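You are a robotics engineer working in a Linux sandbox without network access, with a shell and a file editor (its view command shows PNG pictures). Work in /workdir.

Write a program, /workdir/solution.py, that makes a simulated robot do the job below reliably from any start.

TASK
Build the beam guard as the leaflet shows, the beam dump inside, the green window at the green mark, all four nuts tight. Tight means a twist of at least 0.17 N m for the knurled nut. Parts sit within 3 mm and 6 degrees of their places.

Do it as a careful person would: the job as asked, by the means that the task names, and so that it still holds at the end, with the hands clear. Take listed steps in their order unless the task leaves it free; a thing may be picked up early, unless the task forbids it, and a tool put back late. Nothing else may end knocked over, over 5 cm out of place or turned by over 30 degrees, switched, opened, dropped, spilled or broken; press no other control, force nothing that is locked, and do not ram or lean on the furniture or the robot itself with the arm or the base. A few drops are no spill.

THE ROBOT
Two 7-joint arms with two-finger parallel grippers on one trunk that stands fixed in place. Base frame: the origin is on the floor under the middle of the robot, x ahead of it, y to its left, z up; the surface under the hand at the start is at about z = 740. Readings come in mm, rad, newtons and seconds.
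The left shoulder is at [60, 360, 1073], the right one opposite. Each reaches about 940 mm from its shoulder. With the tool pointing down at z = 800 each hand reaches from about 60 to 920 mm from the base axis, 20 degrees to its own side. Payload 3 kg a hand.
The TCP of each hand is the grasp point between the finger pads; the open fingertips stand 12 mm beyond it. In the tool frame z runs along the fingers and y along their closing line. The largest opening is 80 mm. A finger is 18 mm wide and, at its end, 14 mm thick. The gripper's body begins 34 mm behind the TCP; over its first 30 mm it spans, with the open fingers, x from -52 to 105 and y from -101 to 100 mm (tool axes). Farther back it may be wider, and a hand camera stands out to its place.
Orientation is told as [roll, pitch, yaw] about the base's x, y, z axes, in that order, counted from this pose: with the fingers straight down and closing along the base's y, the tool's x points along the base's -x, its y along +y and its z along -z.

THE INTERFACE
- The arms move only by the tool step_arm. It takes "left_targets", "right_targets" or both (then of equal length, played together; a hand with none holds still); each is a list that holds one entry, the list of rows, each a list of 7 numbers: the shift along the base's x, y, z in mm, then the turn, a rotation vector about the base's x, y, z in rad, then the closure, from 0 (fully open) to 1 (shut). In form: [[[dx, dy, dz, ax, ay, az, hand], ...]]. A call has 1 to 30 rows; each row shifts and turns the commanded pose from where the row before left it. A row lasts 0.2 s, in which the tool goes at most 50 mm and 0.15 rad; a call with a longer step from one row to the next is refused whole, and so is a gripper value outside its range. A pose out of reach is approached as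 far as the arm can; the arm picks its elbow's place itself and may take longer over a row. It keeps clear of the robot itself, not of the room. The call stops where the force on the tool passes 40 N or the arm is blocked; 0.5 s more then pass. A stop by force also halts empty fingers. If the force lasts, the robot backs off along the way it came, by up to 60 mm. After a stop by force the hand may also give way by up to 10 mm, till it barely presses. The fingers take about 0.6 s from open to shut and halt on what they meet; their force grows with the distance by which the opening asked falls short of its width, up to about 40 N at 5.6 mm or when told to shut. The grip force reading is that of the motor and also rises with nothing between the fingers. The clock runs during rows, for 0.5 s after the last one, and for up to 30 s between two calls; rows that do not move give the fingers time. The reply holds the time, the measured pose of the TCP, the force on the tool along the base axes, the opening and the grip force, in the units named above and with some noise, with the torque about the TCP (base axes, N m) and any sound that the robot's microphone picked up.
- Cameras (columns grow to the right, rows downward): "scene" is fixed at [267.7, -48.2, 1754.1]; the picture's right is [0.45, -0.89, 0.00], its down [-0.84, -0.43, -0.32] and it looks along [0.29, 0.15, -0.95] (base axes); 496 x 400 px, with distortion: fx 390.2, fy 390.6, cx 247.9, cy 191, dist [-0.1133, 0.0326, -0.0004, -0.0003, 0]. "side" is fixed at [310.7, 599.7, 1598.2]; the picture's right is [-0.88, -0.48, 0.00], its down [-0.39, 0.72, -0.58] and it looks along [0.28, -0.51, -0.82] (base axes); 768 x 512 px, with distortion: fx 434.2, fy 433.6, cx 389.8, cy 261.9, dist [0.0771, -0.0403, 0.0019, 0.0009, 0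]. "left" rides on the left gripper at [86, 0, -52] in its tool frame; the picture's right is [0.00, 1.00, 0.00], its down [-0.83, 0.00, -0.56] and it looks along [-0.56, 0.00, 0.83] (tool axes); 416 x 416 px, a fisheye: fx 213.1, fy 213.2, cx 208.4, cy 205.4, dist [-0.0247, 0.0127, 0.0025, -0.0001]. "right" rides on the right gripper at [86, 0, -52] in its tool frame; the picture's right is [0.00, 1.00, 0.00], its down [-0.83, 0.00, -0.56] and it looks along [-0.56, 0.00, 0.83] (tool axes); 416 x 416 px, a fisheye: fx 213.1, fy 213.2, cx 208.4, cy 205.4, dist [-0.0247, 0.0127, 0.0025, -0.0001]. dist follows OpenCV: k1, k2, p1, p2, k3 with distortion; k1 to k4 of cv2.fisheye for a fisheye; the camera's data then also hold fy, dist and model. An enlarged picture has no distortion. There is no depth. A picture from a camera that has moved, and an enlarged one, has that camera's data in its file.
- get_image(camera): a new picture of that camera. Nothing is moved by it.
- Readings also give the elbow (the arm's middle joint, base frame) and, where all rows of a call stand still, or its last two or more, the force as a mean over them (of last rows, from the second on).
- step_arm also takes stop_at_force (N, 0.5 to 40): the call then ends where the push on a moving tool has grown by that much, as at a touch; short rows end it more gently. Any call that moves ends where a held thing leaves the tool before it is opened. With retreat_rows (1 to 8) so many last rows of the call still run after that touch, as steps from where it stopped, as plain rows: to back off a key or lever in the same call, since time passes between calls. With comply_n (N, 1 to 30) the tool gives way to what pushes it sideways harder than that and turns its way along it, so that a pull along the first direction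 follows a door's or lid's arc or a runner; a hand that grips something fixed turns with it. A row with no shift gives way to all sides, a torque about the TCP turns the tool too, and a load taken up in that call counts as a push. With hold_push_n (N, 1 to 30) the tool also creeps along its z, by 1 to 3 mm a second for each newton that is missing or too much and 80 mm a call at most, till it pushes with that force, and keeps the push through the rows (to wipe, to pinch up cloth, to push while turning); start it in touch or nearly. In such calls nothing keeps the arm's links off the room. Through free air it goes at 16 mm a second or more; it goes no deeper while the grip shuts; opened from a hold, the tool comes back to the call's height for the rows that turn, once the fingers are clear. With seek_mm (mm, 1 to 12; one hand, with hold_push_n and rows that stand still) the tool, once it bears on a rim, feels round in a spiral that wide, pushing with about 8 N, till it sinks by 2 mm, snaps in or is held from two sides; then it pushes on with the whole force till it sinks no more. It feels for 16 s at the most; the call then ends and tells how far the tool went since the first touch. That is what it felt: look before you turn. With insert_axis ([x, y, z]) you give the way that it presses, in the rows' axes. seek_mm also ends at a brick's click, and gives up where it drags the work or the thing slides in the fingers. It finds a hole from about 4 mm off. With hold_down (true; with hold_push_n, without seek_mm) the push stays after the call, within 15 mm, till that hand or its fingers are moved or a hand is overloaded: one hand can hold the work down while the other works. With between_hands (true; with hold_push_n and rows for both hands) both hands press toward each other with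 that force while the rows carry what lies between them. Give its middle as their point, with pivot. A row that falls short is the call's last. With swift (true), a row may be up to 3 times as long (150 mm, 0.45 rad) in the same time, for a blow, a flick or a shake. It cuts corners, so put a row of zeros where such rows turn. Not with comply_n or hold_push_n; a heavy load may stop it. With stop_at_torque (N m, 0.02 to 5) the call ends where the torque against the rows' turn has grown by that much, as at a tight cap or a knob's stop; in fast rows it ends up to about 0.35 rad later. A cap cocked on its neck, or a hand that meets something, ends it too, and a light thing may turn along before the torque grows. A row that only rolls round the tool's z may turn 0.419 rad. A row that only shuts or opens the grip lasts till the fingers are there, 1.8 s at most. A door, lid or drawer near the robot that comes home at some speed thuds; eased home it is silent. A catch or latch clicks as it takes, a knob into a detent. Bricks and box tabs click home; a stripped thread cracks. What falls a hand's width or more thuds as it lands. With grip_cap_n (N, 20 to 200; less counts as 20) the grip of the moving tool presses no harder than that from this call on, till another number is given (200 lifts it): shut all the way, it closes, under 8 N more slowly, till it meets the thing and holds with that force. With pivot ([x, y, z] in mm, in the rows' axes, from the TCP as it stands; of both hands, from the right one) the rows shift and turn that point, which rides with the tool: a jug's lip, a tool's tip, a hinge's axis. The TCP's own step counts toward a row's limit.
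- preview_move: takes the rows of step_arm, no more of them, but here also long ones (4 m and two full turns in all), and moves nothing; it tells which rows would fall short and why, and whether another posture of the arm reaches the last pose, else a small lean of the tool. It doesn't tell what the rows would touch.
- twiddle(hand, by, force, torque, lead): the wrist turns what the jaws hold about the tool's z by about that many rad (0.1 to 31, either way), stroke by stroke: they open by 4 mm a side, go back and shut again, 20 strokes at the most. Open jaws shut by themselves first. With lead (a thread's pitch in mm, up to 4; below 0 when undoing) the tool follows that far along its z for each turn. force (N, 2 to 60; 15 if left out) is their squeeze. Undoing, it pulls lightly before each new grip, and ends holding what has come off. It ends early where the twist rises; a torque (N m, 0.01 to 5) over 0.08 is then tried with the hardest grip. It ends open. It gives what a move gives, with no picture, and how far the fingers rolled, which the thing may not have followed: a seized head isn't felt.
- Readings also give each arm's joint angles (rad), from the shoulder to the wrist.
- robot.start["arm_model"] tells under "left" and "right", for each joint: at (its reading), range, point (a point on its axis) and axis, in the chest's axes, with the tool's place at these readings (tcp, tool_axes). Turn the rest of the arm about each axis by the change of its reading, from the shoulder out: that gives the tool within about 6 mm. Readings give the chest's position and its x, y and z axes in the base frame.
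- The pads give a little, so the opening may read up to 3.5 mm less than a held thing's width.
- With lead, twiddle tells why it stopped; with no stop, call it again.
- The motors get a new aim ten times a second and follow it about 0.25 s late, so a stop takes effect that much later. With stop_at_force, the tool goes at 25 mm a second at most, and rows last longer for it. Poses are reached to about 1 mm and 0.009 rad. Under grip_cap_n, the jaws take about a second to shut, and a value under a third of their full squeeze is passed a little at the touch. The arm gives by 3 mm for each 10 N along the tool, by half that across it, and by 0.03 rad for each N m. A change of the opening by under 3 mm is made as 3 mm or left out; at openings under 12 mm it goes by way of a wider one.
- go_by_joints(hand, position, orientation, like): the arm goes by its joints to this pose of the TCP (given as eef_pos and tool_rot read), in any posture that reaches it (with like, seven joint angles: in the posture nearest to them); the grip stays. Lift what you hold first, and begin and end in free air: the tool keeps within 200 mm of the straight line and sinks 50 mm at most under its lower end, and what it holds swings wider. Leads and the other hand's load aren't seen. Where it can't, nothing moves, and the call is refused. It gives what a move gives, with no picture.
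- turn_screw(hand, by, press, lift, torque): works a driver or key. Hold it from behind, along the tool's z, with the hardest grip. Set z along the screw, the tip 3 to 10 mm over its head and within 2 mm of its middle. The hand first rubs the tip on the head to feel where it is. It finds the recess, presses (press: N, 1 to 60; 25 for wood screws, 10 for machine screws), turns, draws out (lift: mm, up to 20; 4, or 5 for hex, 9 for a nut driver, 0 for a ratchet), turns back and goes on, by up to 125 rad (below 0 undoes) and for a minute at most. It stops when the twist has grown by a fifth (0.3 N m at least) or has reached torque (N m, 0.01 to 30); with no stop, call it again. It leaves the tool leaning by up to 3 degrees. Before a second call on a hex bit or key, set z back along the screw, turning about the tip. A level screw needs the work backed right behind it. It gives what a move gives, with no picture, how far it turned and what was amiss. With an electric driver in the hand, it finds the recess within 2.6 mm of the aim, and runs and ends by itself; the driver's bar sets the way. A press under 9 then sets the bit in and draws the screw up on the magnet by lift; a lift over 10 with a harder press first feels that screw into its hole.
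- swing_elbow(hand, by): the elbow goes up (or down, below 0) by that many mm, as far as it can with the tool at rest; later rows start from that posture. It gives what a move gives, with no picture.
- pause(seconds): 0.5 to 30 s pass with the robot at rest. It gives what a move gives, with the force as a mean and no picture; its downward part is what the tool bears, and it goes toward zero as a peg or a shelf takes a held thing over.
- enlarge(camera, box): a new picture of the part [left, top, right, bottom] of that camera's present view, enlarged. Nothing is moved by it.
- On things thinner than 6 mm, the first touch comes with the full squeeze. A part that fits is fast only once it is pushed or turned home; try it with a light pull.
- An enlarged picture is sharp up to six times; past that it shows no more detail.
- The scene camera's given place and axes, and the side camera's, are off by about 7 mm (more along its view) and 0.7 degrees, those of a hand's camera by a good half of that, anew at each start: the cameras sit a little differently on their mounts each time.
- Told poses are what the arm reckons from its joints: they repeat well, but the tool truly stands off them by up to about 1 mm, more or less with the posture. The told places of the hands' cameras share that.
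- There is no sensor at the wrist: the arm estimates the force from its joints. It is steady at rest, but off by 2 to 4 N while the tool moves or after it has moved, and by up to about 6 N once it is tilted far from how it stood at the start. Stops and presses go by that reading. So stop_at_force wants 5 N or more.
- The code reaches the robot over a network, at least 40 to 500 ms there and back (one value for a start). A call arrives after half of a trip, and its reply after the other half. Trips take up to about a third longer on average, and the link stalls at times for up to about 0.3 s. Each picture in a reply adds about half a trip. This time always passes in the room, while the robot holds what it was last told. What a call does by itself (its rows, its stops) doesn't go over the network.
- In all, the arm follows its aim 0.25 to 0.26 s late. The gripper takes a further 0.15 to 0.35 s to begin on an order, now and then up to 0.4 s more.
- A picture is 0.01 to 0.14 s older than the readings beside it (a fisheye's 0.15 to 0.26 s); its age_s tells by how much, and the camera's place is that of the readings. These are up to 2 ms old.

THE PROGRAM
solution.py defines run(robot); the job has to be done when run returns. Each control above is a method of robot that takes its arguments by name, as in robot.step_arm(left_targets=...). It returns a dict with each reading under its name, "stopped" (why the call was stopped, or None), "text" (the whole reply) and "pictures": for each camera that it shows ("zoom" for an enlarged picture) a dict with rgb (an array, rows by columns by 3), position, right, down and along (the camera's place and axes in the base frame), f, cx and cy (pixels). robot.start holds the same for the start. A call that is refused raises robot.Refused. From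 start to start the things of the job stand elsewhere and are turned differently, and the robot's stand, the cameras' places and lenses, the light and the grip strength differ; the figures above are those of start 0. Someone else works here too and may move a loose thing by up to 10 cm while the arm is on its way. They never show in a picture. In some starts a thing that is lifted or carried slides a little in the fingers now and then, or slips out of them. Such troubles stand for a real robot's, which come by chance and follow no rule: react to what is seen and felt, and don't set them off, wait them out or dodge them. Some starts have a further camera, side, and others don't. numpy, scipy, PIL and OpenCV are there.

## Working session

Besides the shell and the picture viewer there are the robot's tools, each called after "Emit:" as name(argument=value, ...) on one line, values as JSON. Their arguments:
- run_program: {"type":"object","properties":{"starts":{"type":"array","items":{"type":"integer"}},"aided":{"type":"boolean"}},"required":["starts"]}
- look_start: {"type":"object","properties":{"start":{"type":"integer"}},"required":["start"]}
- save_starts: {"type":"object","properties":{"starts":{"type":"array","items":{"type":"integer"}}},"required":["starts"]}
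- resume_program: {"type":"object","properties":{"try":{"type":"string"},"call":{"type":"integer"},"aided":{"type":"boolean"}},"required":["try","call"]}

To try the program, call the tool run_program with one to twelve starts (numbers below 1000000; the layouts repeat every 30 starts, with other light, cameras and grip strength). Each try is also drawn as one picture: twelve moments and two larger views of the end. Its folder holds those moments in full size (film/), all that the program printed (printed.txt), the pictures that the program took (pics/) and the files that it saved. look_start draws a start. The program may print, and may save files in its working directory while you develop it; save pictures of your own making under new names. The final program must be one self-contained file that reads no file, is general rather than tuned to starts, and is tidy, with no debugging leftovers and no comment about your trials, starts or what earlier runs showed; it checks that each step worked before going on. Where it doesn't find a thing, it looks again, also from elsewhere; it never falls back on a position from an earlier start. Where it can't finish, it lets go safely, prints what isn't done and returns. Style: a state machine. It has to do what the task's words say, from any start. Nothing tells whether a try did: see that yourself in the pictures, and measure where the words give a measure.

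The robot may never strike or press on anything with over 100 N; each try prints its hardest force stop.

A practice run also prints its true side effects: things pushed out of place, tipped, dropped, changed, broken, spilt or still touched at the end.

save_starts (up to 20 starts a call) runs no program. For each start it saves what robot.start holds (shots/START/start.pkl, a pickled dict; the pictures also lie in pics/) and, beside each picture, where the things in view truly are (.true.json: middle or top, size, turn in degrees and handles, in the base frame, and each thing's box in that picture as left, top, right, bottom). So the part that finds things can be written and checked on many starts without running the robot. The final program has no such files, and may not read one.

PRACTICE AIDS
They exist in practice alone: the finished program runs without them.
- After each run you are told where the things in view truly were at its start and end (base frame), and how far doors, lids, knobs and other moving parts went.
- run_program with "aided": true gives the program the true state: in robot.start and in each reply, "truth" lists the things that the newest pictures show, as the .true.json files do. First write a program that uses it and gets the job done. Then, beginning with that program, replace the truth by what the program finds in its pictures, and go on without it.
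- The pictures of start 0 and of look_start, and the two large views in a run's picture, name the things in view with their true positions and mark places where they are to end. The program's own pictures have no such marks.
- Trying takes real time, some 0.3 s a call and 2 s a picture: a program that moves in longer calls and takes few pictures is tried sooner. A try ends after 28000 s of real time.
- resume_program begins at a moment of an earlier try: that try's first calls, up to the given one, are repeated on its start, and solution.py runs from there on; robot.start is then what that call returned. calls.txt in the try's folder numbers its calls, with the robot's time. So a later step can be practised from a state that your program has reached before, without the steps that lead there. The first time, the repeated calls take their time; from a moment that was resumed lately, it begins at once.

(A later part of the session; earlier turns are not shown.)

Emit:
run_program(starts=[328,334,335,336,337,338,339,340,341,342,343,344])

```text
start 328: the program ran to its end; ended at 1815 s after 1024 calls; force stops 0; side effects: none; picture: runs/042_start328/film.png
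truly, at the start (base frame, mm): guard base middle [549.0, -42.0, 809.0], turned 86.0 degrees; beam dump middle [543.0, 94.0, 758.0], turned -89.0 degrees; guard panel middle [650.0, -233.0, 798.0], turned -84.0 degrees; guard panel middle [525.0, -246.0, 798.0], turned -84.0 degrees; guard panel middle [609.0, -237.0, 798.0], turned -84.0 degrees; laser window middle [567.0, -241.0, 798.0], turned -84.0 degrees; slotted post middle [415.0, -271.0, 795.0], turned 76.0 degrees; slotted post middle [355.0, -283.0, 795.0], turned -98.0 degrees; slotted post middle [399.0, -362.0, 795.0], turned 48.0 degrees; slotted post middle [621.0, 265.0, 795.0], turned 141.0 degrees; guard roof middle [494.0, 219.0, 755.0], turned -178.0 degrees; knurled nut middle [286.0, 131.0, 747.0], turned 169.0 degrees; knurled nut middle [309.0, -35.0, 747.0], turned 58.0 degrees; knurled nut middle [408.0, -69.0, 755.0], turned -88.0 degrees; knurled nut middle [342.0, -140.0, 747.0], turned 65.0 degrees; panel rack middle [588.0, -239.0, 753.0], turned -84.0 degrees
truly, at the end (base frame, mm): guard base middle [548.0, -43.0, 809.0], turned 86.0 degrees; beam dump middle [548.0, -42.0, 766.0], turned -77.0 degrees; guard panel middle [543.0, -103.0, 806.0], turned 176.0 degrees; guard panel middle [552.0, 20.0, 806.0], turned 176.0 degrees; guard panel middle [485.0, -37.0, 806.0], turned -94.0 degrees; laser window middle [610.0, -45.0, 806.0], turned -94.0 degrees; slotted post middle [614.0, 15.0, 804.0], turned 175.0 degrees; slotted post middle [490.0, 24.0, 804.0], turned -95.0 degrees; slotted post middle [606.0, -109.0, 804.0], turned 85.0 degrees; slotted post middle [482.0, -100.0, 804.0], turned 177.0 degrees; guard roof middle [548.0, -42.0, 874.0], turned 86.0 degrees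; knurled nut middle [490.0, 24.0, 871.0], turned -46.0 degrees; knurled nut middle [614.0, 15.0, 871.0], turned -179.0 degrees; knurled nut middle [605.0, -109.0, 871.0], turned -133.0 degrees; knurled nut middle [482.0, -100.0, 871.0], turned 138.0 degrees; spacer sleeve middle [340.0, -580.0, 761.0], turned -90.0 degrees
INSERT: the roof has slipped out
The nut is not where it was seen.
The nut stops 8 mm over its place.
The nut stops 9 mm over its place.
The beam guard is built and its nuts are tight.

start 334: the program ran to its end; ended at 1608 s after 959 calls; force stops 0; side effects: none; picture: runs/042_start334/film.png
truly, at the start (base frame, mm): guard base middle [693.0, -34.0, 809.0], turned -68.0 degrees; beam dump middle [785.0, 122.0, 758.0], turned -101.0 degrees; guard panel middle [744.0, -241.0, 798.0], turned -92.0 degrees; guard panel middle [618.0, -238.0, 798.0], turned -92.0 degrees; guard panel middle [702.0, -240.0, 798.0], turned -92.0 degrees; laser window middle [660.0, -239.0, 798.0], turned -92.0 degrees; slotted post middle [457.0, -203.0, 795.0], turned -59.0 degrees; slotted post middle [517.0, -369.0, 795.0], turned 105.0 degrees; slotted post middle [731.0, -355.0, 795.0], turned 51.0 degrees; slotted post middle [759.0, 195.0, 795.0], turned 172.0 degrees; guard roof middle [584.0, 204.0, 755.0], turned -118.0 degrees; knurled nut middle [426.0, 140.0, 747.0], turned 123.0 degrees; knurled nut middle [462.0, 22.0, 747.0], turned 174.0 degrees; knurled nut middle [450.0, -62.0, 747.0], turned 124.0 degrees; knurled nut middle [543.0, -197.0, 747.0], turned -41.0 degrees; panel rack middle [681.0, -239.0, 753.0], turned -92.0 degrees
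truly, at the end (base frame, mm): guard base middle [691.0, -35.0, 809.0], turned -69.0 degrees; beam dump middle [691.0, -35.0, 766.0], turned 25.0 degrees; guard panel middle [669.0, 23.0, 806.0], turned -159.0 degrees; guard panel middle [714.0, -93.0, 806.0], turned -159.0 degrees; guard panel middle [749.0, -13.0, 806.0], turned -69.0 degrees; laser window middle [634.0, -58.0, 806.0], turned -69.0 degrees; slotted post middle [611.0, 1.0, 804.0], turned 21.0 degrees; slotted post middle [655.0, -116.0, 804.0], turned 21.0 degrees; slotted post middle [771.0, -71.0, 804.0], turned 21.0 degrees; slotted post middle [727.0, 45.0, 804.0], turned -69.0 degrees; guard roof middle [691.0, -35.0, 874.0], turned -69.0 degrees; knurled nut middle [611.0, 0.0, 871.0], turned 25.0 degrees; knurled nut middle [771.0, -71.0, 871.0], turned 112.0 degrees; knurled nut middle [727.0, 45.0, 871.0], turned 95.0 degrees; knurled nut middle [656.0, -116.0, 871.0], turned 65.0 degrees; spacer sleeve middle [490.0, -580.0, 761.0], turned -90.0 degrees
The nut stops 8 mm over its place.
The beam guard is built and its nuts are tight.

start 335: the program ran to its end; ended at 1436 s after 962 calls; force stops 0; side effects: none; picture: runs/042_start335/film.png
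truly, at the start (base frame, mm): guard base middle [616.0, -64.0, 809.0], turned -93.0 degrees; beam dump middle [701.0, 108.0, 758.0], turned 129.0 degrees; guard panel middle [702.0, -280.0, 798.0], turned -102.0 degrees; guard panel middle [578.0, -254.0, 798.0], turned -102.0 degrees; guard panel middle [661.0, -272.0, 798.0], turned -102.0 degrees; laser window middle [619.0, -263.0, 798.0], turned -102.0 degrees; slotted post middle [502.0, -412.0, 795.0], turned -85.0 degrees; slotted post middle [796.0, -371.0, 795.0], turned -75.0 degrees; slotted post middle [443.0, -293.0, 795.0], turned 157.0 degrees; slotted post middle [704.0, 189.0, 795.0], turned -120.0 degrees; guard roof middle [548.0, 159.0, 755.0], turned 86.0 degrees; knurled nut middle [461.0, 20.0, 755.0], turned 107.0 degrees; knurled nut middle [381.0, -181.0, 747.0], turned 52.0 degrees; knurled nut middle [440.0, -50.0, 755.0], turned 38.0 degrees; knurled nut middle [473.0, -165.0, 747.0], turned -69.0 degrees; panel rack middle [640.0, -267.0, 753.0], turned -102.0 degrees
truly, at the end (base frame, mm): guard base middle [616.0, -64.0, 809.0], turned -94.0 degrees; beam dump middle [617.0, -64.0, 766.0], turned -100.0 degrees; guard panel middle [620.0, -3.0, 806.0], turned 176.0 degrees; guard panel middle [614.0, -127.0, 806.0], turned 176.0 degrees; guard panel middle [678.0, -68.0, 806.0], turned -94.0 degrees; laser window middle [554.0, -60.0, 806.0], turned -94.0 degrees; slotted post middle [551.0, -122.0, 804.0], turned 176.0 degrees; slotted post middle [682.0, -6.0, 804.0], turned -92.0 degrees; slotted post middle [674.0, -130.0, 804.0], turned 177.0 degrees; slotted post middle [558.0, 2.0, 804.0], turned -93.0 degrees; guard roof middle [616.0, -64.0, 874.0], turned -4.0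 degrees; knurled nut middle [682.0, -6.0, 871.0], turned 163.0 degrees; knurled nut middle [558.0, 2.0, 871.0], turned -3.0 degrees; knurled nut middle [674.0, -130.0, 871.0], turned 71.0 degrees; knurled nut middle [550.0, -122.0, 871.0], turned -45.0 degrees; spacer sleeve middle [440.0, -630.0, 761.0], turned -90.0 degrees
PICK: the fingers met something beside the nut
The beam guard is built and its nuts are tight.

start 336: the program ran to its end; ended at 1432 s after 949 calls; force stops 0; side effects: none; picture: runs/042_start336/film.png
truly, at the start (base frame, mm): guard base middle [615.0, 62.0, 809.0], turned 9.0 degrees; beam dump middle [616.0, 215.0, 758.0], turned -137.0 degrees; guard panel middle [696.0, -145.0, 798.0], turned -99.0 degrees; guard panel middle [571.0, -127.0, 798.0], turned -99.0 degrees; guard panel middle [654.0, -139.0, 798.0], turned -99.0 degrees; laser window middle [613.0, -133.0, 798.0], turned -99.0 degrees; slotted post middle [595.0, -258.0, 795.0], turned -123.0 degrees; slotted post middle [433.0, -142.0, 795.0], turned 0.0 degrees; slotted post middle [397.0, -57.0, 795.0], turned 75.0 degrees; slotted post middle [716.0, 230.0, 795.0], turned 54.0 degrees; guard roof middle [463.0, 367.0, 755.0], turned 104.0 degrees; knurled nut middle [434.0, 187.0, 747.0], turned -91.0 degrees; knurled nut middle [470.0, 8.0, 755.0], turned -98.0 degrees; knurled nut middle [433.0, 104.0, 747.0], turned 25.0 degrees; knurled nut middle [458.0, -75.0, 755.0], turned -98.0 degrees; end stop middle [617.0, -330.0, 767.0], turned 0.0 degrees
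truly, at the end (base frame, mm): guard base middle [615.0, 62.0, 809.0], turned 9.0 degrees; beam dump middle [615.0, 61.0, 766.0], turned -113.0 degrees; guard panel middle [675.0, 73.0, 806.0], turned -81.0 degrees; guard panel middle [553.0, 52.0, 806.0], turned -81.0 degrees; guard panel middle [605.0, 124.0, 806.0], turned -171.0 degrees; laser window middle [625.0, 1.0, 806.0], turned -171.0 degrees; slotted post middle [686.0, 11.0, 804.0], turned -171.0 degrees; slotted post middle [564.0, -9.0, 804.0], turned -80.0 degrees; slotted post middle [544.0, 113.0, 804.0], turned 100.0 degrees; slotted post middle [666.0, 133.0, 804.0], turned 99.0 degrees; guard roof middle [615.0, 62.0, 874.0], turned 9.0 degrees; knurled nut middle [544.0, 113.0, 871.0], turned -155.0 degrees; knurled nut middle [686.0, 11.0, 871.0], turned 144.0 degrees; knurled nut middle [564.0, -10.0, 871.0], turned -78.0 degrees; knurled nut middle [666.0, 133.0, 871.0], turned -105.0 degrees; thick washer middle [440.0, -560.0, 757.0], turned -90.0 degrees
The nut stops 9 mm over its place.
The nut stops 8 mm over its place.
The nut stops 8 mm over its place.
The nut stops 8 mm over its place.
The beam guard is built and its nuts are tight.

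start 337: the program ran to its end; ended at 1515 s after 1028 calls; force stops 0; side effects: none; picture: runs/042_start337/film.png
truly, at the start (base frame, mm): guard base middle [581.0, -114.0, 809.0], turned -90.0 degrees; beam dump middle [627.0, 50.0, 758.0], turned 37.0 degrees; guard panel middle [610.0, -285.0, 798.0], turned -90.0 degrees; guard panel middle [484.0, -285.0, 798.0], turned -90.0 degrees; guard panel middle [568.0, -285.0, 798.0], turned -90.0 degrees; laser window middle [526.0, -285.0, 798.0], turned -90.0 degrees; slotted post middle [396.0, -303.0, 795.0], turned 173.0 degrees; slotted post middle [431.0, -6.0, 795.0], turned 41.0 degrees; slotted post middle [454.0, -401.0, 795.0], turned 44.0 degrees; slotted post middle [556.0, 18.0, 795.0], turned -114.0 degrees; guard roof middle [439.0, 165.0, 755.0], turned -70.0 degrees; knurled nut middle [288.0, 12.0, 747.0], turned -32.0 degrees; knurled nut middle [309.0, -46.0, 747.0], turned 165.0 degrees; knurled nut middle [370.0, -240.0, 756.0], turned 177.0 degrees; knurled nut middle [443.0, -105.0, 747.0], turned -92.0 degrees; end stop middle [517.0, -480.0, 767.0], turned 0.0 degrees
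truly, at the end (base frame, mm): guard base middle [582.0, -114.0, 809.0], turned -90.0 degrees; beam dump middle [582.0, -113.0, 766.0], turned 52.0 degrees; guard panel middle [582.0, -51.0, 806.0], turned -180.0 degrees; guard panel middle [644.0, -113.0, 806.0], turned -90.0 degrees; guard panel middle [583.0, -176.0, 806.0], turned -179.0 degrees; laser window middle [520.0, -114.0, 806.0], turned -90.0 degrees; slotted post middle [520.0, -176.0, 804.0], turned 180.0 degrees; slotted post middle [520.0, -52.0, 804.0], turned 1.0 degrees; slotted post middle [644.0, -175.0, 804.0], turned 0.0 degrees; slotted post middle [644.0, -51.0, 804.0], turned -89.0 degrees; guard roof middle [582.0, -113.0, 874.0], turned -90.0 degrees; knurled nut middle [520.0, -176.0, 871.0], turned -166.0 degrees; knurled nut middle [519.0, -52.0, 871.0], turned 162.0 degrees; knurled nut middle [643.0, -52.0, 871.0], turned 81.0 degrees; knurled nut middle [644.0, -176.0, 871.0], turned -49.0 degrees; vee block middle [463.0, -569.0, 762.0], turned 0.0 degrees
The blue panel is not where it was seen.
The nut stops 8 mm over its place.
The nut stops 9 mm over its place.
The nut stops 8 mm over its place.
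The nut stops 9 mm over its place.
The nut stops 8 mm over its place.
The beam guard is built and its nuts are tight.

start 338: the program ran to its end; ended at 1452 s after 940 calls; force stops 0; side effects: none; picture: runs/042_start338/film.png
truly, at the start (base frame, mm): guard base middle [653.0, 9.0, 809.0], turned 15.0 degrees; beam dump middle [670.0, 166.0, 758.0], turned -116.0 degrees; guard panel middle [720.0, -211.0, 798.0], turned -88.0 degrees; guard panel middle [594.0, -216.0, 798.0], turned -88.0 degrees; guard panel middle [678.0, -213.0, 798.0], turned -88.0 degrees; laser window middle [636.0, -215.0, 798.0], turned -88.0 degrees; slotted post middle [403.0, 173.0, 795.0], turned -147.0 degrees; slotted post middle [530.0, -185.0, 795.0], turned -19.0 degrees; slotted post middle [450.0, -192.0, 795.0], turned 5.0 degrees; slotted post middle [742.0, 287.0, 795.0], turned -56.0 degrees; guard roof middle [483.0, 335.0, 755.0], turned -76.0 degrees; knurled nut middle [483.0, 183.0, 747.0], turned -2.0 degrees; knurled nut middle [382.0, 44.0, 747.0], turned -77.0 degrees; knurled nut middle [512.0, -50.0, 747.0], turned 76.0 degrees; knurled nut middle [401.0, -79.0, 747.0], turned -23.0 degrees; panel rack middle [657.0, -214.0, 753.0], turned -88.0 degrees
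truly, at the end (base frame, mm): guard base middle [652.0, 9.0, 809.0], turned 15.0 degrees; beam dump middle [652.0, 9.0, 766.0], turned -116.0 degrees; guard panel middle [636.0, 69.0, 806.0], turned 16.0 degrees; guard panel middle [592.0, -8.0, 806.0], turned -75.0 degrees; guard panel middle [712.0, 26.0, 806.0], turned -75.0 degrees; laser window middle [669.0, -51.0, 806.0], turned -165.0 degrees; slotted post middle [608.0, -67.0, 804.0], turned -165.0 degrees; slotted post middle [728.0, -34.0, 804.0], turned 105.0 degrees; slotted post middle [695.0, 85.0, 804.0], turned 15.0 degrees; slotted post middle [576.0, 53.0, 804.0], turned 105.0 degrees; guard roof middle [652.0, 9.0, 874.0], turned -165.0 degrees; knurled nut middle [608.0, -67.0, 871.0], turned -49.0 degrees; knurled nut middle [695.0, 85.0, 871.0], turned -73.0 degrees; knurled nut middle [728.0, -34.0, 871.0], turned -31.0 degrees; knurled nut middle [576.0, 53.0, 871.0], turned -82.0 degrees; spacer sleeve middle [440.0, -570.0, 761.0], turned -90.0 degrees
The nut stops 7 mm over its place.
The beam guard is built and its nuts are tight.

start 339: the program ran to its end; ended at 1219 s after 787 calls; force stops 0; side effects: none; picture: runs/042_start339/film.png
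truly, at the start (base frame, mm): guard base middle [523.0, 103.0, 809.0], turned -88.0 degrees; beam dump middle [622.0, 293.0, 758.0], turned 160.0 degrees; guard panel middle [554.0, -107.0, 798.0], turned -70.0 degrees; guard panel middle [436.0, -151.0, 798.0], turned -70.0 degrees; guard panel middle [514.0, -121.0, 798.0], turned -70.0 degrees; laser window middle [475.0, -136.0, 798.0], turned -70.0 degrees; slotted post middle [340.0, -116.0, 795.0], turned -103.0 degrees; slotted post middle [654.0, -22.0, 795.0], turned -169.0 degrees; slotted post middle [704.0, -218.0, 795.0], turned 67.0 degrees; slotted post middle [729.0, 337.0, 795.0], turned 9.0 degrees; guard roof middle [455.0, 332.0, 755.0], turned 9.0 degrees; knurled nut middle [304.0, 32.0, 747.0], turned -92.0 degrees; knurled nut middle [363.0, 133.0, 750.0], turned 3.0 degrees; knurled nut middle [390.0, 13.0, 755.0], turned 33.0 degrees; knurled nut middle [337.0, -55.0, 747.0], turned 110.0 degrees; panel rack middle [495.0, -129.0, 753.0], turned -70.0 degrees
truly, at the end (base frame, mm): guard base middle [523.0, 102.0, 809.0], turned -88.0 degrees; beam dump middle [523.0, 103.0, 766.0], turned 27.0 degrees; guard panel middle [525.0, 40.0, 806.0], turned 2.0 degrees; guard panel middle [584.0, 105.0, 806.0], turned -88.0 degrees; guard panel middle [521.0, 164.0, 806.0], turned 2.0 degrees; laser window middle [461.0, 101.0, 806.0], turned -89.0 degrees; slotted post middle [463.0, 38.0, 804.0], turned 92.0 degrees; slotted post middle [583.0, 166.0, 804.0], turned -178.0 degrees; slotted post middle [459.0, 162.0, 804.0], turned -178.0 degrees; slotted post middle [586.0, 42.0, 804.0], turned -89.0 degrees; guard roof middle [524.0, 102.0, 874.0], turned 92.0 degrees; knurled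 nut middle [463.0, 38.0, 871.0], turned 179.0 degrees; knurled nut middle [352.0, 281.0, 747.0], turned -164.0 degrees; knurled nut middle [389.0, 21.0, 755.0], turned 31.0 degrees; knurled nut middle [586.0, 42.0, 871.0], turned 58.0 degrees; nut board middle [387.0, 98.0, 747.0], turned -97.0 degrees
ight arm was held up (out of reach)
RECOVER: the right arm was held up (out of reach)
RECOVER: the right arm was held up (out of reach)
RECOVER: the right arm was held up (out of reach)
RECOVER: the right arm was held up (out of reach)
RECOVER: the right arm was held up (out of reach)
RECOVER: the right arm was held up (out of reach)
RECOVER: the right arm was held up (out of reach)
RECOVER: the right arm was held up (out of reach)
RECOVER: the right arm was held up (out of reach)
RECOVER: the right arm was held up (out of reach)
RECOVER: the right arm was held up (out of reach)
RECOVER: the right arm was held up (out of reach)
RECOVER: the right arm was held up (out of reach)
RECOVER: the right arm was held up (out of reach)
RECOVER: the right arm was held up (out of reach)
RECOVER: the right arm was held up (out of reach)
RECOVER: the right arm was held up (out of reach)
RECOVER: the right arm was held up (out of reach)
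RECOVER: the right arm was held up (out of reach)
RECOVER: the right arm was held up (out of reach)
RECOVER: the right arm was held up (out of reach)
RECOVER: the right arm was held up (out of reach)
RECOVER: the right arm was held up (out of reach)
RECOVER: the right arm was held up (out of reach)
RECOVER: the right arm was held up (out of reach)
RECOVER: the right arm was held up (out of reach)
RECOVER: the right arm was held up (out of reach)
RECOVER: the right arm was held up (out of reach)
RECOVER: the right arm was held up (out of reach)
RECOVER: the right arm was held up (out of reach)
RECOVER: the right arm was held up (out of reach)
RECOVER: the right arm was held up (out of reach)
RECOVER: the right arm was held up (out of reach)
RECOVER: the right arm was held up (out of reach)
RECOVER: the right arm was held up (out of reach)
RECOVER: the right arm was held up (out of reach)
RECOVER: the right arm was held up (out of reach)
RECOVER: the right arm was held up (out of reach)
RECOVER: the right arm was held up (out of reach)
RECOVER: the right arm was held up (out of reach)
RECOVER: the right arm was held up (out of reach)
RECOVER: the right arm was held up (out of reach)
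RECOVER: the right arm was held up (out of reach)
RECOVER: the right arm was held up (out of reach)
RECOVER: the right arm was held up (out of reach)
RECOVER: the right arm was held up (out of reach)
RECOVER: the right arm was held up (out of reach)
The hands could not be cleared: the right arm was held up (out of reach)
Not done: nut not fitted, nut not fitted

start 340: the program ran to its end; ended at 2224 s after 1172 calls; force stops 0; side effects: none; picture: runs/042_start340/film.png
truly, at the start (base frame, mm): guard base middle [652.0, 0.0, 809.0], turned -171.0 degrees; beam dump middle [743.0, 232.0, 758.0], turned 20.0 degrees; guard panel middle [722.0, -208.0, 798.0], turned -78.0 degrees; guard panel middle [599.0, -234.0, 798.0], turned -78.0 degrees; guard panel middle [681.0, -217.0, 798.0], turned -78.0 degrees; laser window middle [640.0, -225.0, 798.0], turned -78.0 degrees; slotted post middle [387.0, -155.0, 795.0], turned -67.0 degrees; slotted post middle [505.0, -240.0, 795.0], turned 46.0 degrees; slotted post middle [441.0, -238.0, 795.0], turned 130.0 degrees; slotted post middle [663.0, 246.0, 795.0], turned -162.0 degrees; guard roof middle [501.0, 269.0, 755.0], turned 27.0 degrees; knurled nut middle [500.0, 48.0, 747.0], turned -56.0 degrees; knurled nut middle [515.0, 105.0, 747.0], turned -179.0 degrees; knurled nut middle [460.0, -114.0, 747.0], turned -11.0 degrees; knurled nut middle [489.0, -171.0, 747.0], turned 162.0 degrees; panel rack middle [661.0, -221.0, 753.0], turned -78.0 degrees
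truly, at the end (base frame, mm): guard base middle [651.0, 1.0, 809.0], turned -171.0 degrees; beam dump middle [652.0, 1.0, 766.0], turned -151.0 degrees; guard panel middle [661.0, -60.0, 806.0], turned -171.0 degrees; guard panel middle [591.0, -9.0, 806.0], turned -82.0 degrees; guard panel middle [712.0, 11.0, 806.0], turned -81.0 degrees; laser window middle [642.0, 62.0, 806.0], turned -172.0 degrees; slotted post middle [581.0, 53.0, 804.0], turned -81.0 degrees; slotted post middle [599.0, -70.0, 804.0], turned 8.0 degrees; slotted post middle [704.0, 71.0, 804.0], turned 99.0 degrees; slotted post middle [722.0, -51.0, 804.0], turned -171.0 degrees; guard roof middle [651.0, 0.0, 874.0], turned -172.0 degrees; knurled nut middle [703.0, 71.0, 871.0], turned -80.0 degrees; knurled nut middle [722.0, -52.0, 871.0], turned -161.0 degrees; knurled nut middle [581.0, 53.0, 871.0], turned -39.0 degrees; knurled nut middle [599.0, -70.0, 871.0], turned 105.0 degrees; spacer sleeve middle [440.0, -570.0, 761.0], turned -90.0 degrees
INSERT: the post has slipped out
solution.py:1283: UserWarning: Gimbal lock detected. Setting third angle to zero since it is not possible to uniquely determine all angles.
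  state = getattr(self, state.name.lower())()
INSERT: the post has slipped out
PICK: the blue panel has slipped out
The beam guard is built and its nuts are tight.

start 341: the program ran to its end; ended at 1561 s after 980 calls; force stops 0; side effects: none; picture: runs/042_start341/film.png
truly, at the start (base frame, mm): guard base middle [546.0, -30.0, 809.0], turned 38.0 degrees; beam dump middle [533.0, 265.0, 758.0], turned -99.0 degrees; guard panel middle [614.0, -236.0, 798.0], turned -88.0 degrees; guard panel middle [488.0, -241.0, 798.0], turned -88.0 degrees; guard panel middle [572.0, -238.0, 798.0], turned -88.0 degrees; laser window middle [530.0, -239.0, 798.0], turned -88.0 degrees; slotted post middle [385.0, -316.0, 795.0], turned 103.0 degrees; slotted post middle [413.0, -243.0, 795.0], turned 155.0 degrees; slotted post middle [278.0, -108.0, 795.0], turned -126.0 degrees; slotted post middle [536.0, 165.0, 795.0], turned -10.0 degrees; guard roof middle [370.0, 224.0, 755.0], turned 73.0 degrees; knurled nut middle [285.0, -21.0, 747.0], turned -161.0 degrees; knurled nut middle [390.0, 11.0, 755.0], turned -31.0 degrees; knurled nut middle [402.0, -57.0, 752.0], turned 91.0 degrees; knurled nut middle [342.0, -191.0, 747.0], turned -104.0 degrees; end stop middle [517.0, -430.0, 767.0], turned 0.0 degrees
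truly, at the end (base frame, mm): guard base middle [547.0, -29.0, 809.0], turned 38.0 degrees; beam dump middle [547.0, -29.0, 766.0], turned -91.0 degrees; guard panel middle [498.0, -67.0, 806.0], turned -52.0 degrees; guard panel middle [596.0, 10.0, 806.0], turned -52.0 degrees; guard panel middle [509.0, 20.0, 806.0], turned -142.0 degrees; laser window middle [586.0, -77.0, 806.0], turned -142.0 degrees; slotted post middle [634.0, -39.0, 804.0], turned 128.0 degrees; slotted post middle [537.0, -117.0, 804.0], turned 129.0 degrees; slotted post middle [460.0, -19.0, 804.0], turned -141.0 degrees; slotted post middle [557.0, 58.0, 804.0], turned -51.0 degrees; guard roof middle [547.0, -29.0, 874.0], turned 128.0 degrees; knurled nut middle [459.0, -19.0, 871.0], turned -161.0 degrees; knurled nut middle [536.0, -116.0, 871.0], turned 34.0 degrees; knurled nut middle [634.0, -39.0, 871.0], turned -8.0 degrees; knurled nut middle [557.0, 58.0, 871.0], turned 95.0 degrees; spacer sleeve middle [340.0, -580.0, 761.0], turned -90.0 degrees
The beam guard is built and its nuts are tight.

start 342: the program ran to its end; ended at 1734 s after 1083 calls; force stops 0; side effects: none; picture: runs/042_start342/film.png
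truly, at the start (base frame, mm): guard base middle [730.0, -42.0, 809.0], turned -3.0 degrees; beam dump middle [741.0, 107.0, 758.0], turned 6.0 degrees; guard panel middle [716.0, -238.0, 798.0], turned -79.0 degrees; guard panel middle [592.0, -262.0, 798.0], turned -79.0 degrees; guard panel middle [674.0, -246.0, 798.0], turned -79.0 degrees; laser window middle [633.0, -254.0, 798.0], turned -79.0 degrees; slotted post middle [488.0, -153.0, 795.0], turned 106.0 degrees; slotted post middle [433.0, -27.0, 795.0], turned -79.0 degrees; slotted post middle [496.0, -294.0, 795.0], turned 84.0 degrees; slotted post middle [578.0, 53.0, 795.0], turned -145.0 degrees; guard roof middle [583.0, 219.0, 755.0], turned 21.0 degrees; knurled nut middle [440.0, 92.0, 747.0], turned -5.0 degrees; knurled nut middle [599.0, -13.0, 747.0], turned -77.0 degrees; knurled nut middle [437.0, -103.0, 747.0], turned -106.0 degrees; knurled nut middle [593.0, -74.0, 747.0], turned -150.0 degrees; vee block middle [613.0, -477.0, 762.0], turned 0.0 degrees
truly, at the end (base frame, mm): guard base middle [689.0, -42.0, 809.0], turned -2.0 degrees; beam dump middle [689.0, -42.0, 766.0], turned 95.0 degrees; guard panel middle [690.0, 20.0, 806.0], turned 178.0 degrees; guard panel middle [626.0, -40.0, 806.0], turned -91.0 degrees; guard panel middle [751.0, -44.0, 806.0], turned -92.0 degrees; laser window middle [687.0, -103.0, 806.0], turned 179.0 degrees; slotted post middle [625.0, -102.0, 804.0], turned 89.0 degrees; slotted post middle [628.0, 22.0, 804.0], turned 89.0 degrees; slotted post middle [753.0, 18.0, 804.0], turned 88.0 degrees; slotted post middle [749.0, -105.0, 804.0], turned 178.0 degrees; guard roof middle [690.0, -42.0, 874.0], turned -1.0 degrees; knurled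 nut middle [625.0, -102.0, 871.0], turned -148.0 degrees; knurled nut middle [753.0, 18.0, 871.0], turned 165.0 degrees; knurled nut middle [629.0, 22.0, 871.0], turned 172.0 degrees; knurled nut middle [749.0, -105.0, 871.0], turned 169.0 degrees; spacer sleeve middle [490.0, -580.0, 761.0], turned -90.0 degrees
INSERT: the nut has slipped out
The beam guard is built and its nuts are tight.

start 343: the program ran to its end; ended at 1402 s after 939 calls; force stops 0; side effects: none; picture: runs/042_start343/film.png
truly, at the start (base frame, mm): guard base middle [494.0, 46.0, 809.0], turned -93.0 degrees; beam dump middle [568.0, 238.0, 758.0], turned -145.0 degrees; guard panel middle [633.0, -132.0, 798.0], turned -88.0 degrees; guard panel middle [507.0, -137.0, 798.0], turned -88.0 degrees; guard panel middle [591.0, -133.0, 798.0], turned -88.0 degrees; laser window middle [549.0, -135.0, 798.0], turned -88.0 degrees; slotted post middle [298.0, -178.0, 795.0], turned 162.0 degrees; slotted post middle [386.0, -145.0, 795.0], turned -174.0 degrees; slotted post middle [447.0, -268.0, 795.0], turned 69.0 degrees; slotted post middle [664.0, 88.0, 795.0], turned -76.0 degrees; guard roof middle [420.0, 302.0, 755.0], turned 156.0 degrees; knurled nut middle [292.0, 142.0, 747.0], turned -133.0 degrees; knurled nut middle [283.0, 34.0, 747.0], turned 158.0 degrees; knurled nut middle [357.0, 61.0, 755.0], turned -95.0 degrees; knurled nut middle [380.0, -87.0, 747.0], turned 119.0 degrees; end stop middle [517.0, -330.0, 767.0], turned 0.0 degrees
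truly, at the end (base frame, mm): guard base middle [494.0, 45.0, 809.0], turned -92.0 degrees; beam dump middle [494.0, 45.0, 766.0], turned -72.0 degrees; guard panel middle [556.0, 42.0, 806.0], turned -92.0 degrees; guard panel middle [491.0, -17.0, 806.0], turned 178.0 degrees; guard panel middle [495.0, 107.0, 806.0], turned 177.0 degrees; laser window middle [432.0, 48.0, 806.0], turned -93.0 degrees; slotted post middle [558.0, 104.0, 804.0], turned 178.0 degrees; slotted post middle [553.0, -20.0, 804.0], turned -93.0 degrees; slotted post middle [429.0, -14.0, 804.0], turned -2.0 degrees; slotted post middle [435.0, 110.0, 804.0], turned -93.0 degrees; guard roof middle [495.0, 45.0, 874.0], turned 88.0 degrees; knurled nut middle [434.0, 110.0, 871.0], turned 84.0 degrees; knurled nut middle [429.0, -14.0, 871.0], turned -145.0 degrees; knurled nut middle [558.0, 104.0, 871.0], turned -53.0 degrees; knurled nut middle [553.0, -20.0, 871.0], turned 116.0 degrees; clamp bar middle [386.0, -600.0, 761.0], turned -90.0 degrees
The nut stops 9 mm over its place.
The beam guard is built and its nuts are tight.

start 344: the program ran to its end; ended at 1574 s after 969 calls; force stops 0; side effects: none; picture: runs/042_start344/film.png
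truly, at the start (base frame, mm): guard base middle [646.0, -52.0, 809.0], turned -83.0 degrees; beam dump middle [722.0, 102.0, 758.0], turned 58.0 degrees; guard panel middle [736.0, -232.0, 798.0], turned -88.0 degrees; guard panel middle [610.0, -236.0, 798.0], turned -88.0 degrees; guard panel middle [694.0, -233.0, 798.0], turned -88.0 degrees; laser window middle [652.0, -235.0, 798.0], turned -88.0 degrees; slotted post middle [526.0, -204.0, 795.0], turned -164.0 degrees; slotted post middle [438.0, -256.0, 795.0], turned 176.0 degrees; slotted post middle [639.0, -340.0, 795.0], turned -124.0 degrees; slotted post middle [741.0, 239.0, 795.0], turned -146.0 degrees; guard roof middle [496.0, 214.0, 755.0], turned 153.0 degrees; knurled nut middle [480.0, 47.0, 755.0], turned -77.0 degrees; knurled nut middle [403.0, -8.0, 747.0], turned 126.0 degrees; knurled nut middle [427.0, -158.0, 747.0], turned -118.0 degrees; knurled nut middle [485.0, -150.0, 747.0], turned -173.0 degrees; end stop middle [617.0, -430.0, 767.0], turned 0.0 degrees
truly, at the end (base frame, mm): guard base middle [646.0, -52.0, 809.0], turned -83.0 degrees; beam dump middle [646.0, -52.0, 766.0], turned -145.0 degrees; guard panel middle [639.0, 10.0, 806.0], turned -174.0 degrees; guard panel middle [653.0, -113.0, 806.0], turned -173.0 degrees; guard panel middle [707.0, -43.0, 806.0], turned -83.0 degrees; laser window middle [585.0, -59.0, 806.0], turned -83.0 degrees; slotted post middle [592.0, -120.0, 804.0], turned -174.0 degrees; slotted post middle [715.0, -106.0, 804.0], turned 7.0 degrees; slotted post middle [700.0, 17.0, 804.0], turned -172.0 degrees; slotted post middle [577.0, 3.0, 804.0], turned -173.0 degrees; guard roof middle [647.0, -52.0, 874.0], turned -83.0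 degrees; knurled nut middle [700.0, 17.0, 871.0], turned 142.0 degrees; knurled nut middle [715.0, -106.0, 871.0], turned -25.0 degrees; knurled nut middle [577.0, 3.0, 871.0], turned -129.0 degrees; knurled nut middle [592.0, -120.0, 871.0], turned -142.0 degrees; spacer sleeve middle [440.0, -580.0, 761.0], turned -90.0 degrees
The nut stops 8 mm over its place.
The beam guard is built and its nuts are tight.
```

```bash
cd /workdir && head -c 1500 runs/042_start339/printed.txt; echo; cat dev/nt.sh; grep -n "held up" runs/042_start339/notes.txt | head -3; wc -l runs/042_start339/notes.txt; cat src/d_arm.py
```

```text
The nut stops 10 mm over its place.
The nut stops 10 mm over its place.
PICK: the right arm was held up (out of reach)
RECOVER: the right arm was held up (out of reach)
RECOVER: the right arm was held up (out of reach)
RECOVER: the right arm was held up (out of reach)
RECOVER: the right arm was held up (out of reach)
RECOVER: the right arm was held up (out of reach)
RECOVER: the right arm was held up (out of reach)
RECOVER: the right arm was held up (out of reach)
RECOVER: the right arm was held up (out of reach)
RECOVER: the right arm was held up (out of reach)
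RECOVER: the right arm was held up (out of reach)
RECOVER: the right arm was held up (out of reach)
RECOVER: the right arm was held up (out of reach)
RECOVER: the right arm was held up (out of reach)
RECOVER: the right arm was held up (out of reach)
RECOVER: the right arm was held up (out of reach)
RECOVER: the right arm was held up (out of reach)
RECOVER: the right arm was held up (out of reach)
RECOVER: the right arm was held up (out of reach)
RECOVER: the right arm was held up (out of reach)
RECOVER: the right arm was held up (out of reach)
RECOVER: the right arm was held up (out of reach)
RECOVER: the right arm was held up (out of reach)
RECOVER: the right arm was held up (out of reach)
RECOVER: the right arm was held up (out of reach)
RECOVER: the right arm was held up (out of reach)
RECOVER: the right arm was held up (out of reach)
RECOVER: the right arm was held up (out of reach)
RECOVER: the right arm was held
# notes of a run between two calls, condensed
awk -v a=$2 -v b=${3:-99999} '$1>=a && $1<=b' /workdir/runs/$1/notes.txt | grep -v "${4:-base base\|seat \|feel\|SOUND\|load \|== INSERT\|== CHECK\|== RECOVER\|STOP\|stroke\|== SET_DOWN\|== TIGHTEN}" | sed 's/  */ /g; s/\[ /[/g; s/ d \[.*//; s/\([0-9]\)\.[0-9]*\([] ]\)/\1\2/4g' | cut -c1-${W:-150}
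196:671 1107 PRINT PICK: the right arm was held up (out of reach)
198:673 1110 PRINT RECOVER: the right arm was held up (out of reach)
200:675 1112 PRINT RECOVER: the right arm was held up (out of reach)
313 runs/042_start339/notes.txt
# ---------------------------------------------------------------- the arms

class Setback(Exception):
    """A step did not work out."""


HAND = [upright(0, 0, 34, 100, 31, 101, 10), upright(41, 0, 34, 85, 11, 22), upright(-70, 0, 34, 80, 35, 18),
        upright(0, 0, 100, 135, 45, 90, 45), upright(0, 0, 135, 260, 52, 52, 52)]
HAND_SKIN = np.vstack([solid.skin() for solid in HAND])


def fingers(gap):
    return [finger for s in (-1, 1) for finger in (upright(0, s * (gap / 2 + 7), -12, 8, 9, 7),
                                                   upright(0, s * (gap / 2 + 15), 8, 34, 10, 11))]


@cache
def hand_skin(gap):
    return np.vstack([HAND_SKIN, *(finger.skin(5) for finger in fingers(gap))])


class Arm:
    def __init__(self, robot, side):
        model = robot.start["arm_model"][side]
        self.robot, self.side, self.lens = robot, side, robot.start["pictures"][side]
        self.shoulder = np.add(robot.start["chest position"], model["point"][0])
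        self.roll_middle = np.mean(model["range"][6]) * np.sign(model["axis"][6][2])
        self.roll_limit = np.ptp(model["range"][6]) / 2 - 0.3
        self.outward, self.home = np.sign(self.shoulder[1]), list(robot.start[side + "_joint angles"])
        self.mount, self.calibrated, self.closure = MOUNT, False, 0.0
        self.load = None     # the held thing, with its pose in the hand
        self.read(robot.start)
        self.aim = self.pose

    def read(self, reply):
        self.pose = frame(*reply[self.side + "_eef_pos"], *reply[self.side + "_tool_rot"][::-1])
        self.gap, self.squeeze = reply[self.side + "_finger_gap"], reply[self.side + "_grasp_force"]
        self.wound = abs(reply[self.side + "_joint angles"][0]) > 1.6

    def middle_yaw(self, pose):
        """The yaw of the hand at this place with the last joint in the middle of its range."""
        x, y, _ = apply(pose, [0, 0, 207]) - self.shoulder
        return np.arctan2(y, x) + self.roll_middle

    def roll(self, pose):
        return wrap(yaw_of(pose) - self.middle_yaw(pose))

    def span_slack(self, pose):
        """By how much the wrist lies within the arm's reach, as far as the elbow and the wrist's bend allow."""
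        wrist = (apply(pose, [0, 0, 207]) - self.shoulder) @ pose[:3, :3]
        span = np.hypot(norm(wrist[:2]) - 88, wrist[2])
        forearm = np.arccos(np.clip((span ** 2 + 393 ** 2 - 327 ** 2) / (2 * 393 * span), -1, 1)) + 0.21
        bend = np.arctan2(norm(wrist[:2]) - 88, -wrist[2]) - forearm
        return min(706 - span, span - 235, 400 * (bend + 0.3))

    def wrist_joint(self, pose):
        wrist = apply(pose, [0, 0, 207])
        return wrist + 88 * unit(pose[:3, :2] @ ((self.shoulder - wrist) @ pose[:3, :2]))

    def slack(self, pose):
        return min(self.span_slack(pose), 200 * (self.roll_limit - abs(self.roll(pose))))

    def within_reach(self, pose):
        for _ in range(40):
            if self.span_slack(pose) < 0:
                out = pose[:2, 3] - self.shoulder[:2]
                pose = frame(*unit(out) * 5 * np.sign(550 - norm(out))) @ pose
        return pose

    def path(self, start, goal, step, turn):
        """Poses along the straight way, which turns the way round that the last joint allows."""
        yaws = [self.middle_yaw(pose) + self.roll(pose) for pose in (start, goal)]
        leans = [untwist(frame(yaw=-yaw) @ pose)[3:] for yaw, pose in zip(yaws, (start, goal))]
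        shift, angle = goal[:3, 3] - start[:3, 3], np.hypot(yaws[1] - yaws[0], norm(leans[1] - leans[0]))
        n = int(max(1, np.ceil(norm(shift) / step), np.ceil(angle / turn)))
        return [frame(*(start[:3, 3] + t * shift), (1 - t) * yaws[0] + t * yaws[1])
                @ twist(np.r_[0, 0, 0, (1 - t) * leans[0] + t * leans[1]]) for t in np.linspace(0, 1, n + 1)]

    def move(self, goal, step=40.0, turn=0.14, rest=0, leeway=0.0, **stops):
        """Goes straight to the goal, or as near as the leeway asks. Tells whether one of the given stops ended the move."""
        poses = self.path(self.aim, goal, step, turn)
        rows = [[*(b - a)[:3, 3].tolist(), *untwist(b @ inv(a))[3:].tolist(), self.closure] for a, b in zip(poses, poses[1:])]
        rows += [[0] * 6 + [self.closure]] * rest
        for first in range(0, len(rows), 30):
            reply = self.robot.step_arm(**{self.side + "_targets": [rows[first:first + 30]]}, **stops)
            self.read(reply)
            short = any("out of reach" in key for key in reply)
            if self.load and not self.holds(self.load.kind):
                self.aim = self.pose
                raise Setback(f"the {self.load.kind.name} has slipped out")
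            if reply["stopped"] or short:
                break
        else:
            error = untwist(inv(goal) @ self.pose)
            self.aim = goal @ twist(0.2 * error) if norm(error[:3]) < 3 else self.pose
            return False
        self.aim = self.pose
        if not reply["stopped"] and norm((goal - self.pose)[:3, 3]) < leeway:
            return False
        if short or "asked" not in reply["stopped"]:
            raise Setback(f"the {self.side} arm was held up ({reply['stopped'] or 'out of reach'})")
        if "stop_at_force" in stops:
            way = unit((goal - poses[0])[:3, 3])
            self.aim = frame(*way * (way @ (self.pose - goal)[:3, 3])) @ goal
        return True

    def feel(self, goal, force, step=3.0):
        """Goes gently to the goal, and tells how far short of it it met something. A touch counts when it repeats."""
        back, touch = unit((self.aim - goal)[:3, 3]), np.inf
        while self.move(goal, step, stop_at_force=force):
            short = back @ (self.pose - goal)[:3, 3]
            if short > touch - 1.5 or short < 1.5:
                return short
            touch = short
            self.move(frame(*back * (short + 3)) @ goal)
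        return 0.0

    def settle(self, goal):
        for _ in range(3):
            self.move(goal, step=12, rest=2)
            if apart(self.pose, goal) < 0.4:
                break
            self.aim = self.aim @ twist(0.6 * untwist(inv(self.aim) @ self.pose))

    def unwind(self):
        """Takes up the posture of the start again, with the elbow up, and leaves the hand where it is."""
        self.read(self.robot.go_by_joints(hand=self.side, position=self.pose[:3, 3].tolist(),
                                          orientation=[0, 0, float(yaw_of(self.pose))], like=self.home))
        self.aim = self.pose

    def open_to(self, gap):
        self.closure, self.load = float(np.clip(1 - gap / 80, 0, 1)), None
        self.move(self.aim, rest=1)

    def holds(self, kind):
        return -3.5 < self.gap - kind.width < 2

    def solids(self, load=True):
        """What hides things from the hand's camera."""
        own = [HAND[0], *fingers(self.gap), *(self.load.solids() if load and self.load else [])]
        return [solid.moved(self.pose) for solid in own]

    def skin(self):
        return np.vstack([hand_skin(round(self.gap)), *([self.load.skin()] if self.load else [])])

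    def window(self, low, high):
        """An enlarged picture between two directions of view, given as tangents."""
        rays = np.stack(np.meshgrid(*np.linspace(low, high, 5).T), -1)
        radius = np.maximum(norm(rays, axis=-1, keepdims=True), 1e-9)
        angle = np.arctan(radius)
        at = rays / radius * angle * np.polyval([*self.lens["dist"][::-1], 1], angle ** 2) * self.lens["f"]
        at += (self.lens["cx"], self.lens["cy"])
        box = np.clip([at[:, 0, 0].max(), at[0, :, 1].max(), at[:, -1, 0].min(), at[-1, :, 1].min()], 0, len(self.lens["rgb"]))
        picture = self.robot.enlarge(camera=self.side, box=[round(edge) for edge in box])["pictures"]["zoom"]
        hand = self.pose.copy()
        axes = np.column_stack([picture[name] for name in ("right", "down", "along")])
        hand[:3, :3] = Rotation.from_matrix(axes @ MOUNT[:3, :3].T).as_matrix()
        log = np.log(picture["rgb"].astype(np.float32) + 12)
        view = View(log, picture["f"], (picture["cx"], picture["cy"]), hand, self.mount)
        view.screen = self.solids()
        return view

    def look(self, points, margin):
        """An enlarged picture that shows the points and so many mm round them."""
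        seen = apply(inv(self.pose @ self.mount), points)
        depth = np.maximum(seen[:, 2:], 20)
        low, high = ((seen[:, :2] - margin) / depth).min(0), ((seen[:, :2] + margin) / depth).max(0)
        return self.window(np.clip(low, -1.3, 0.7), np.clip(high, -0.9, (1.3, 0.95)))

    def overview(self):
        return stitch([self.window((x, y), (x + 1, y + 1)) for x in (-0.95, -0.05) for y in (-1.2, -0.6)], self.mount)
```

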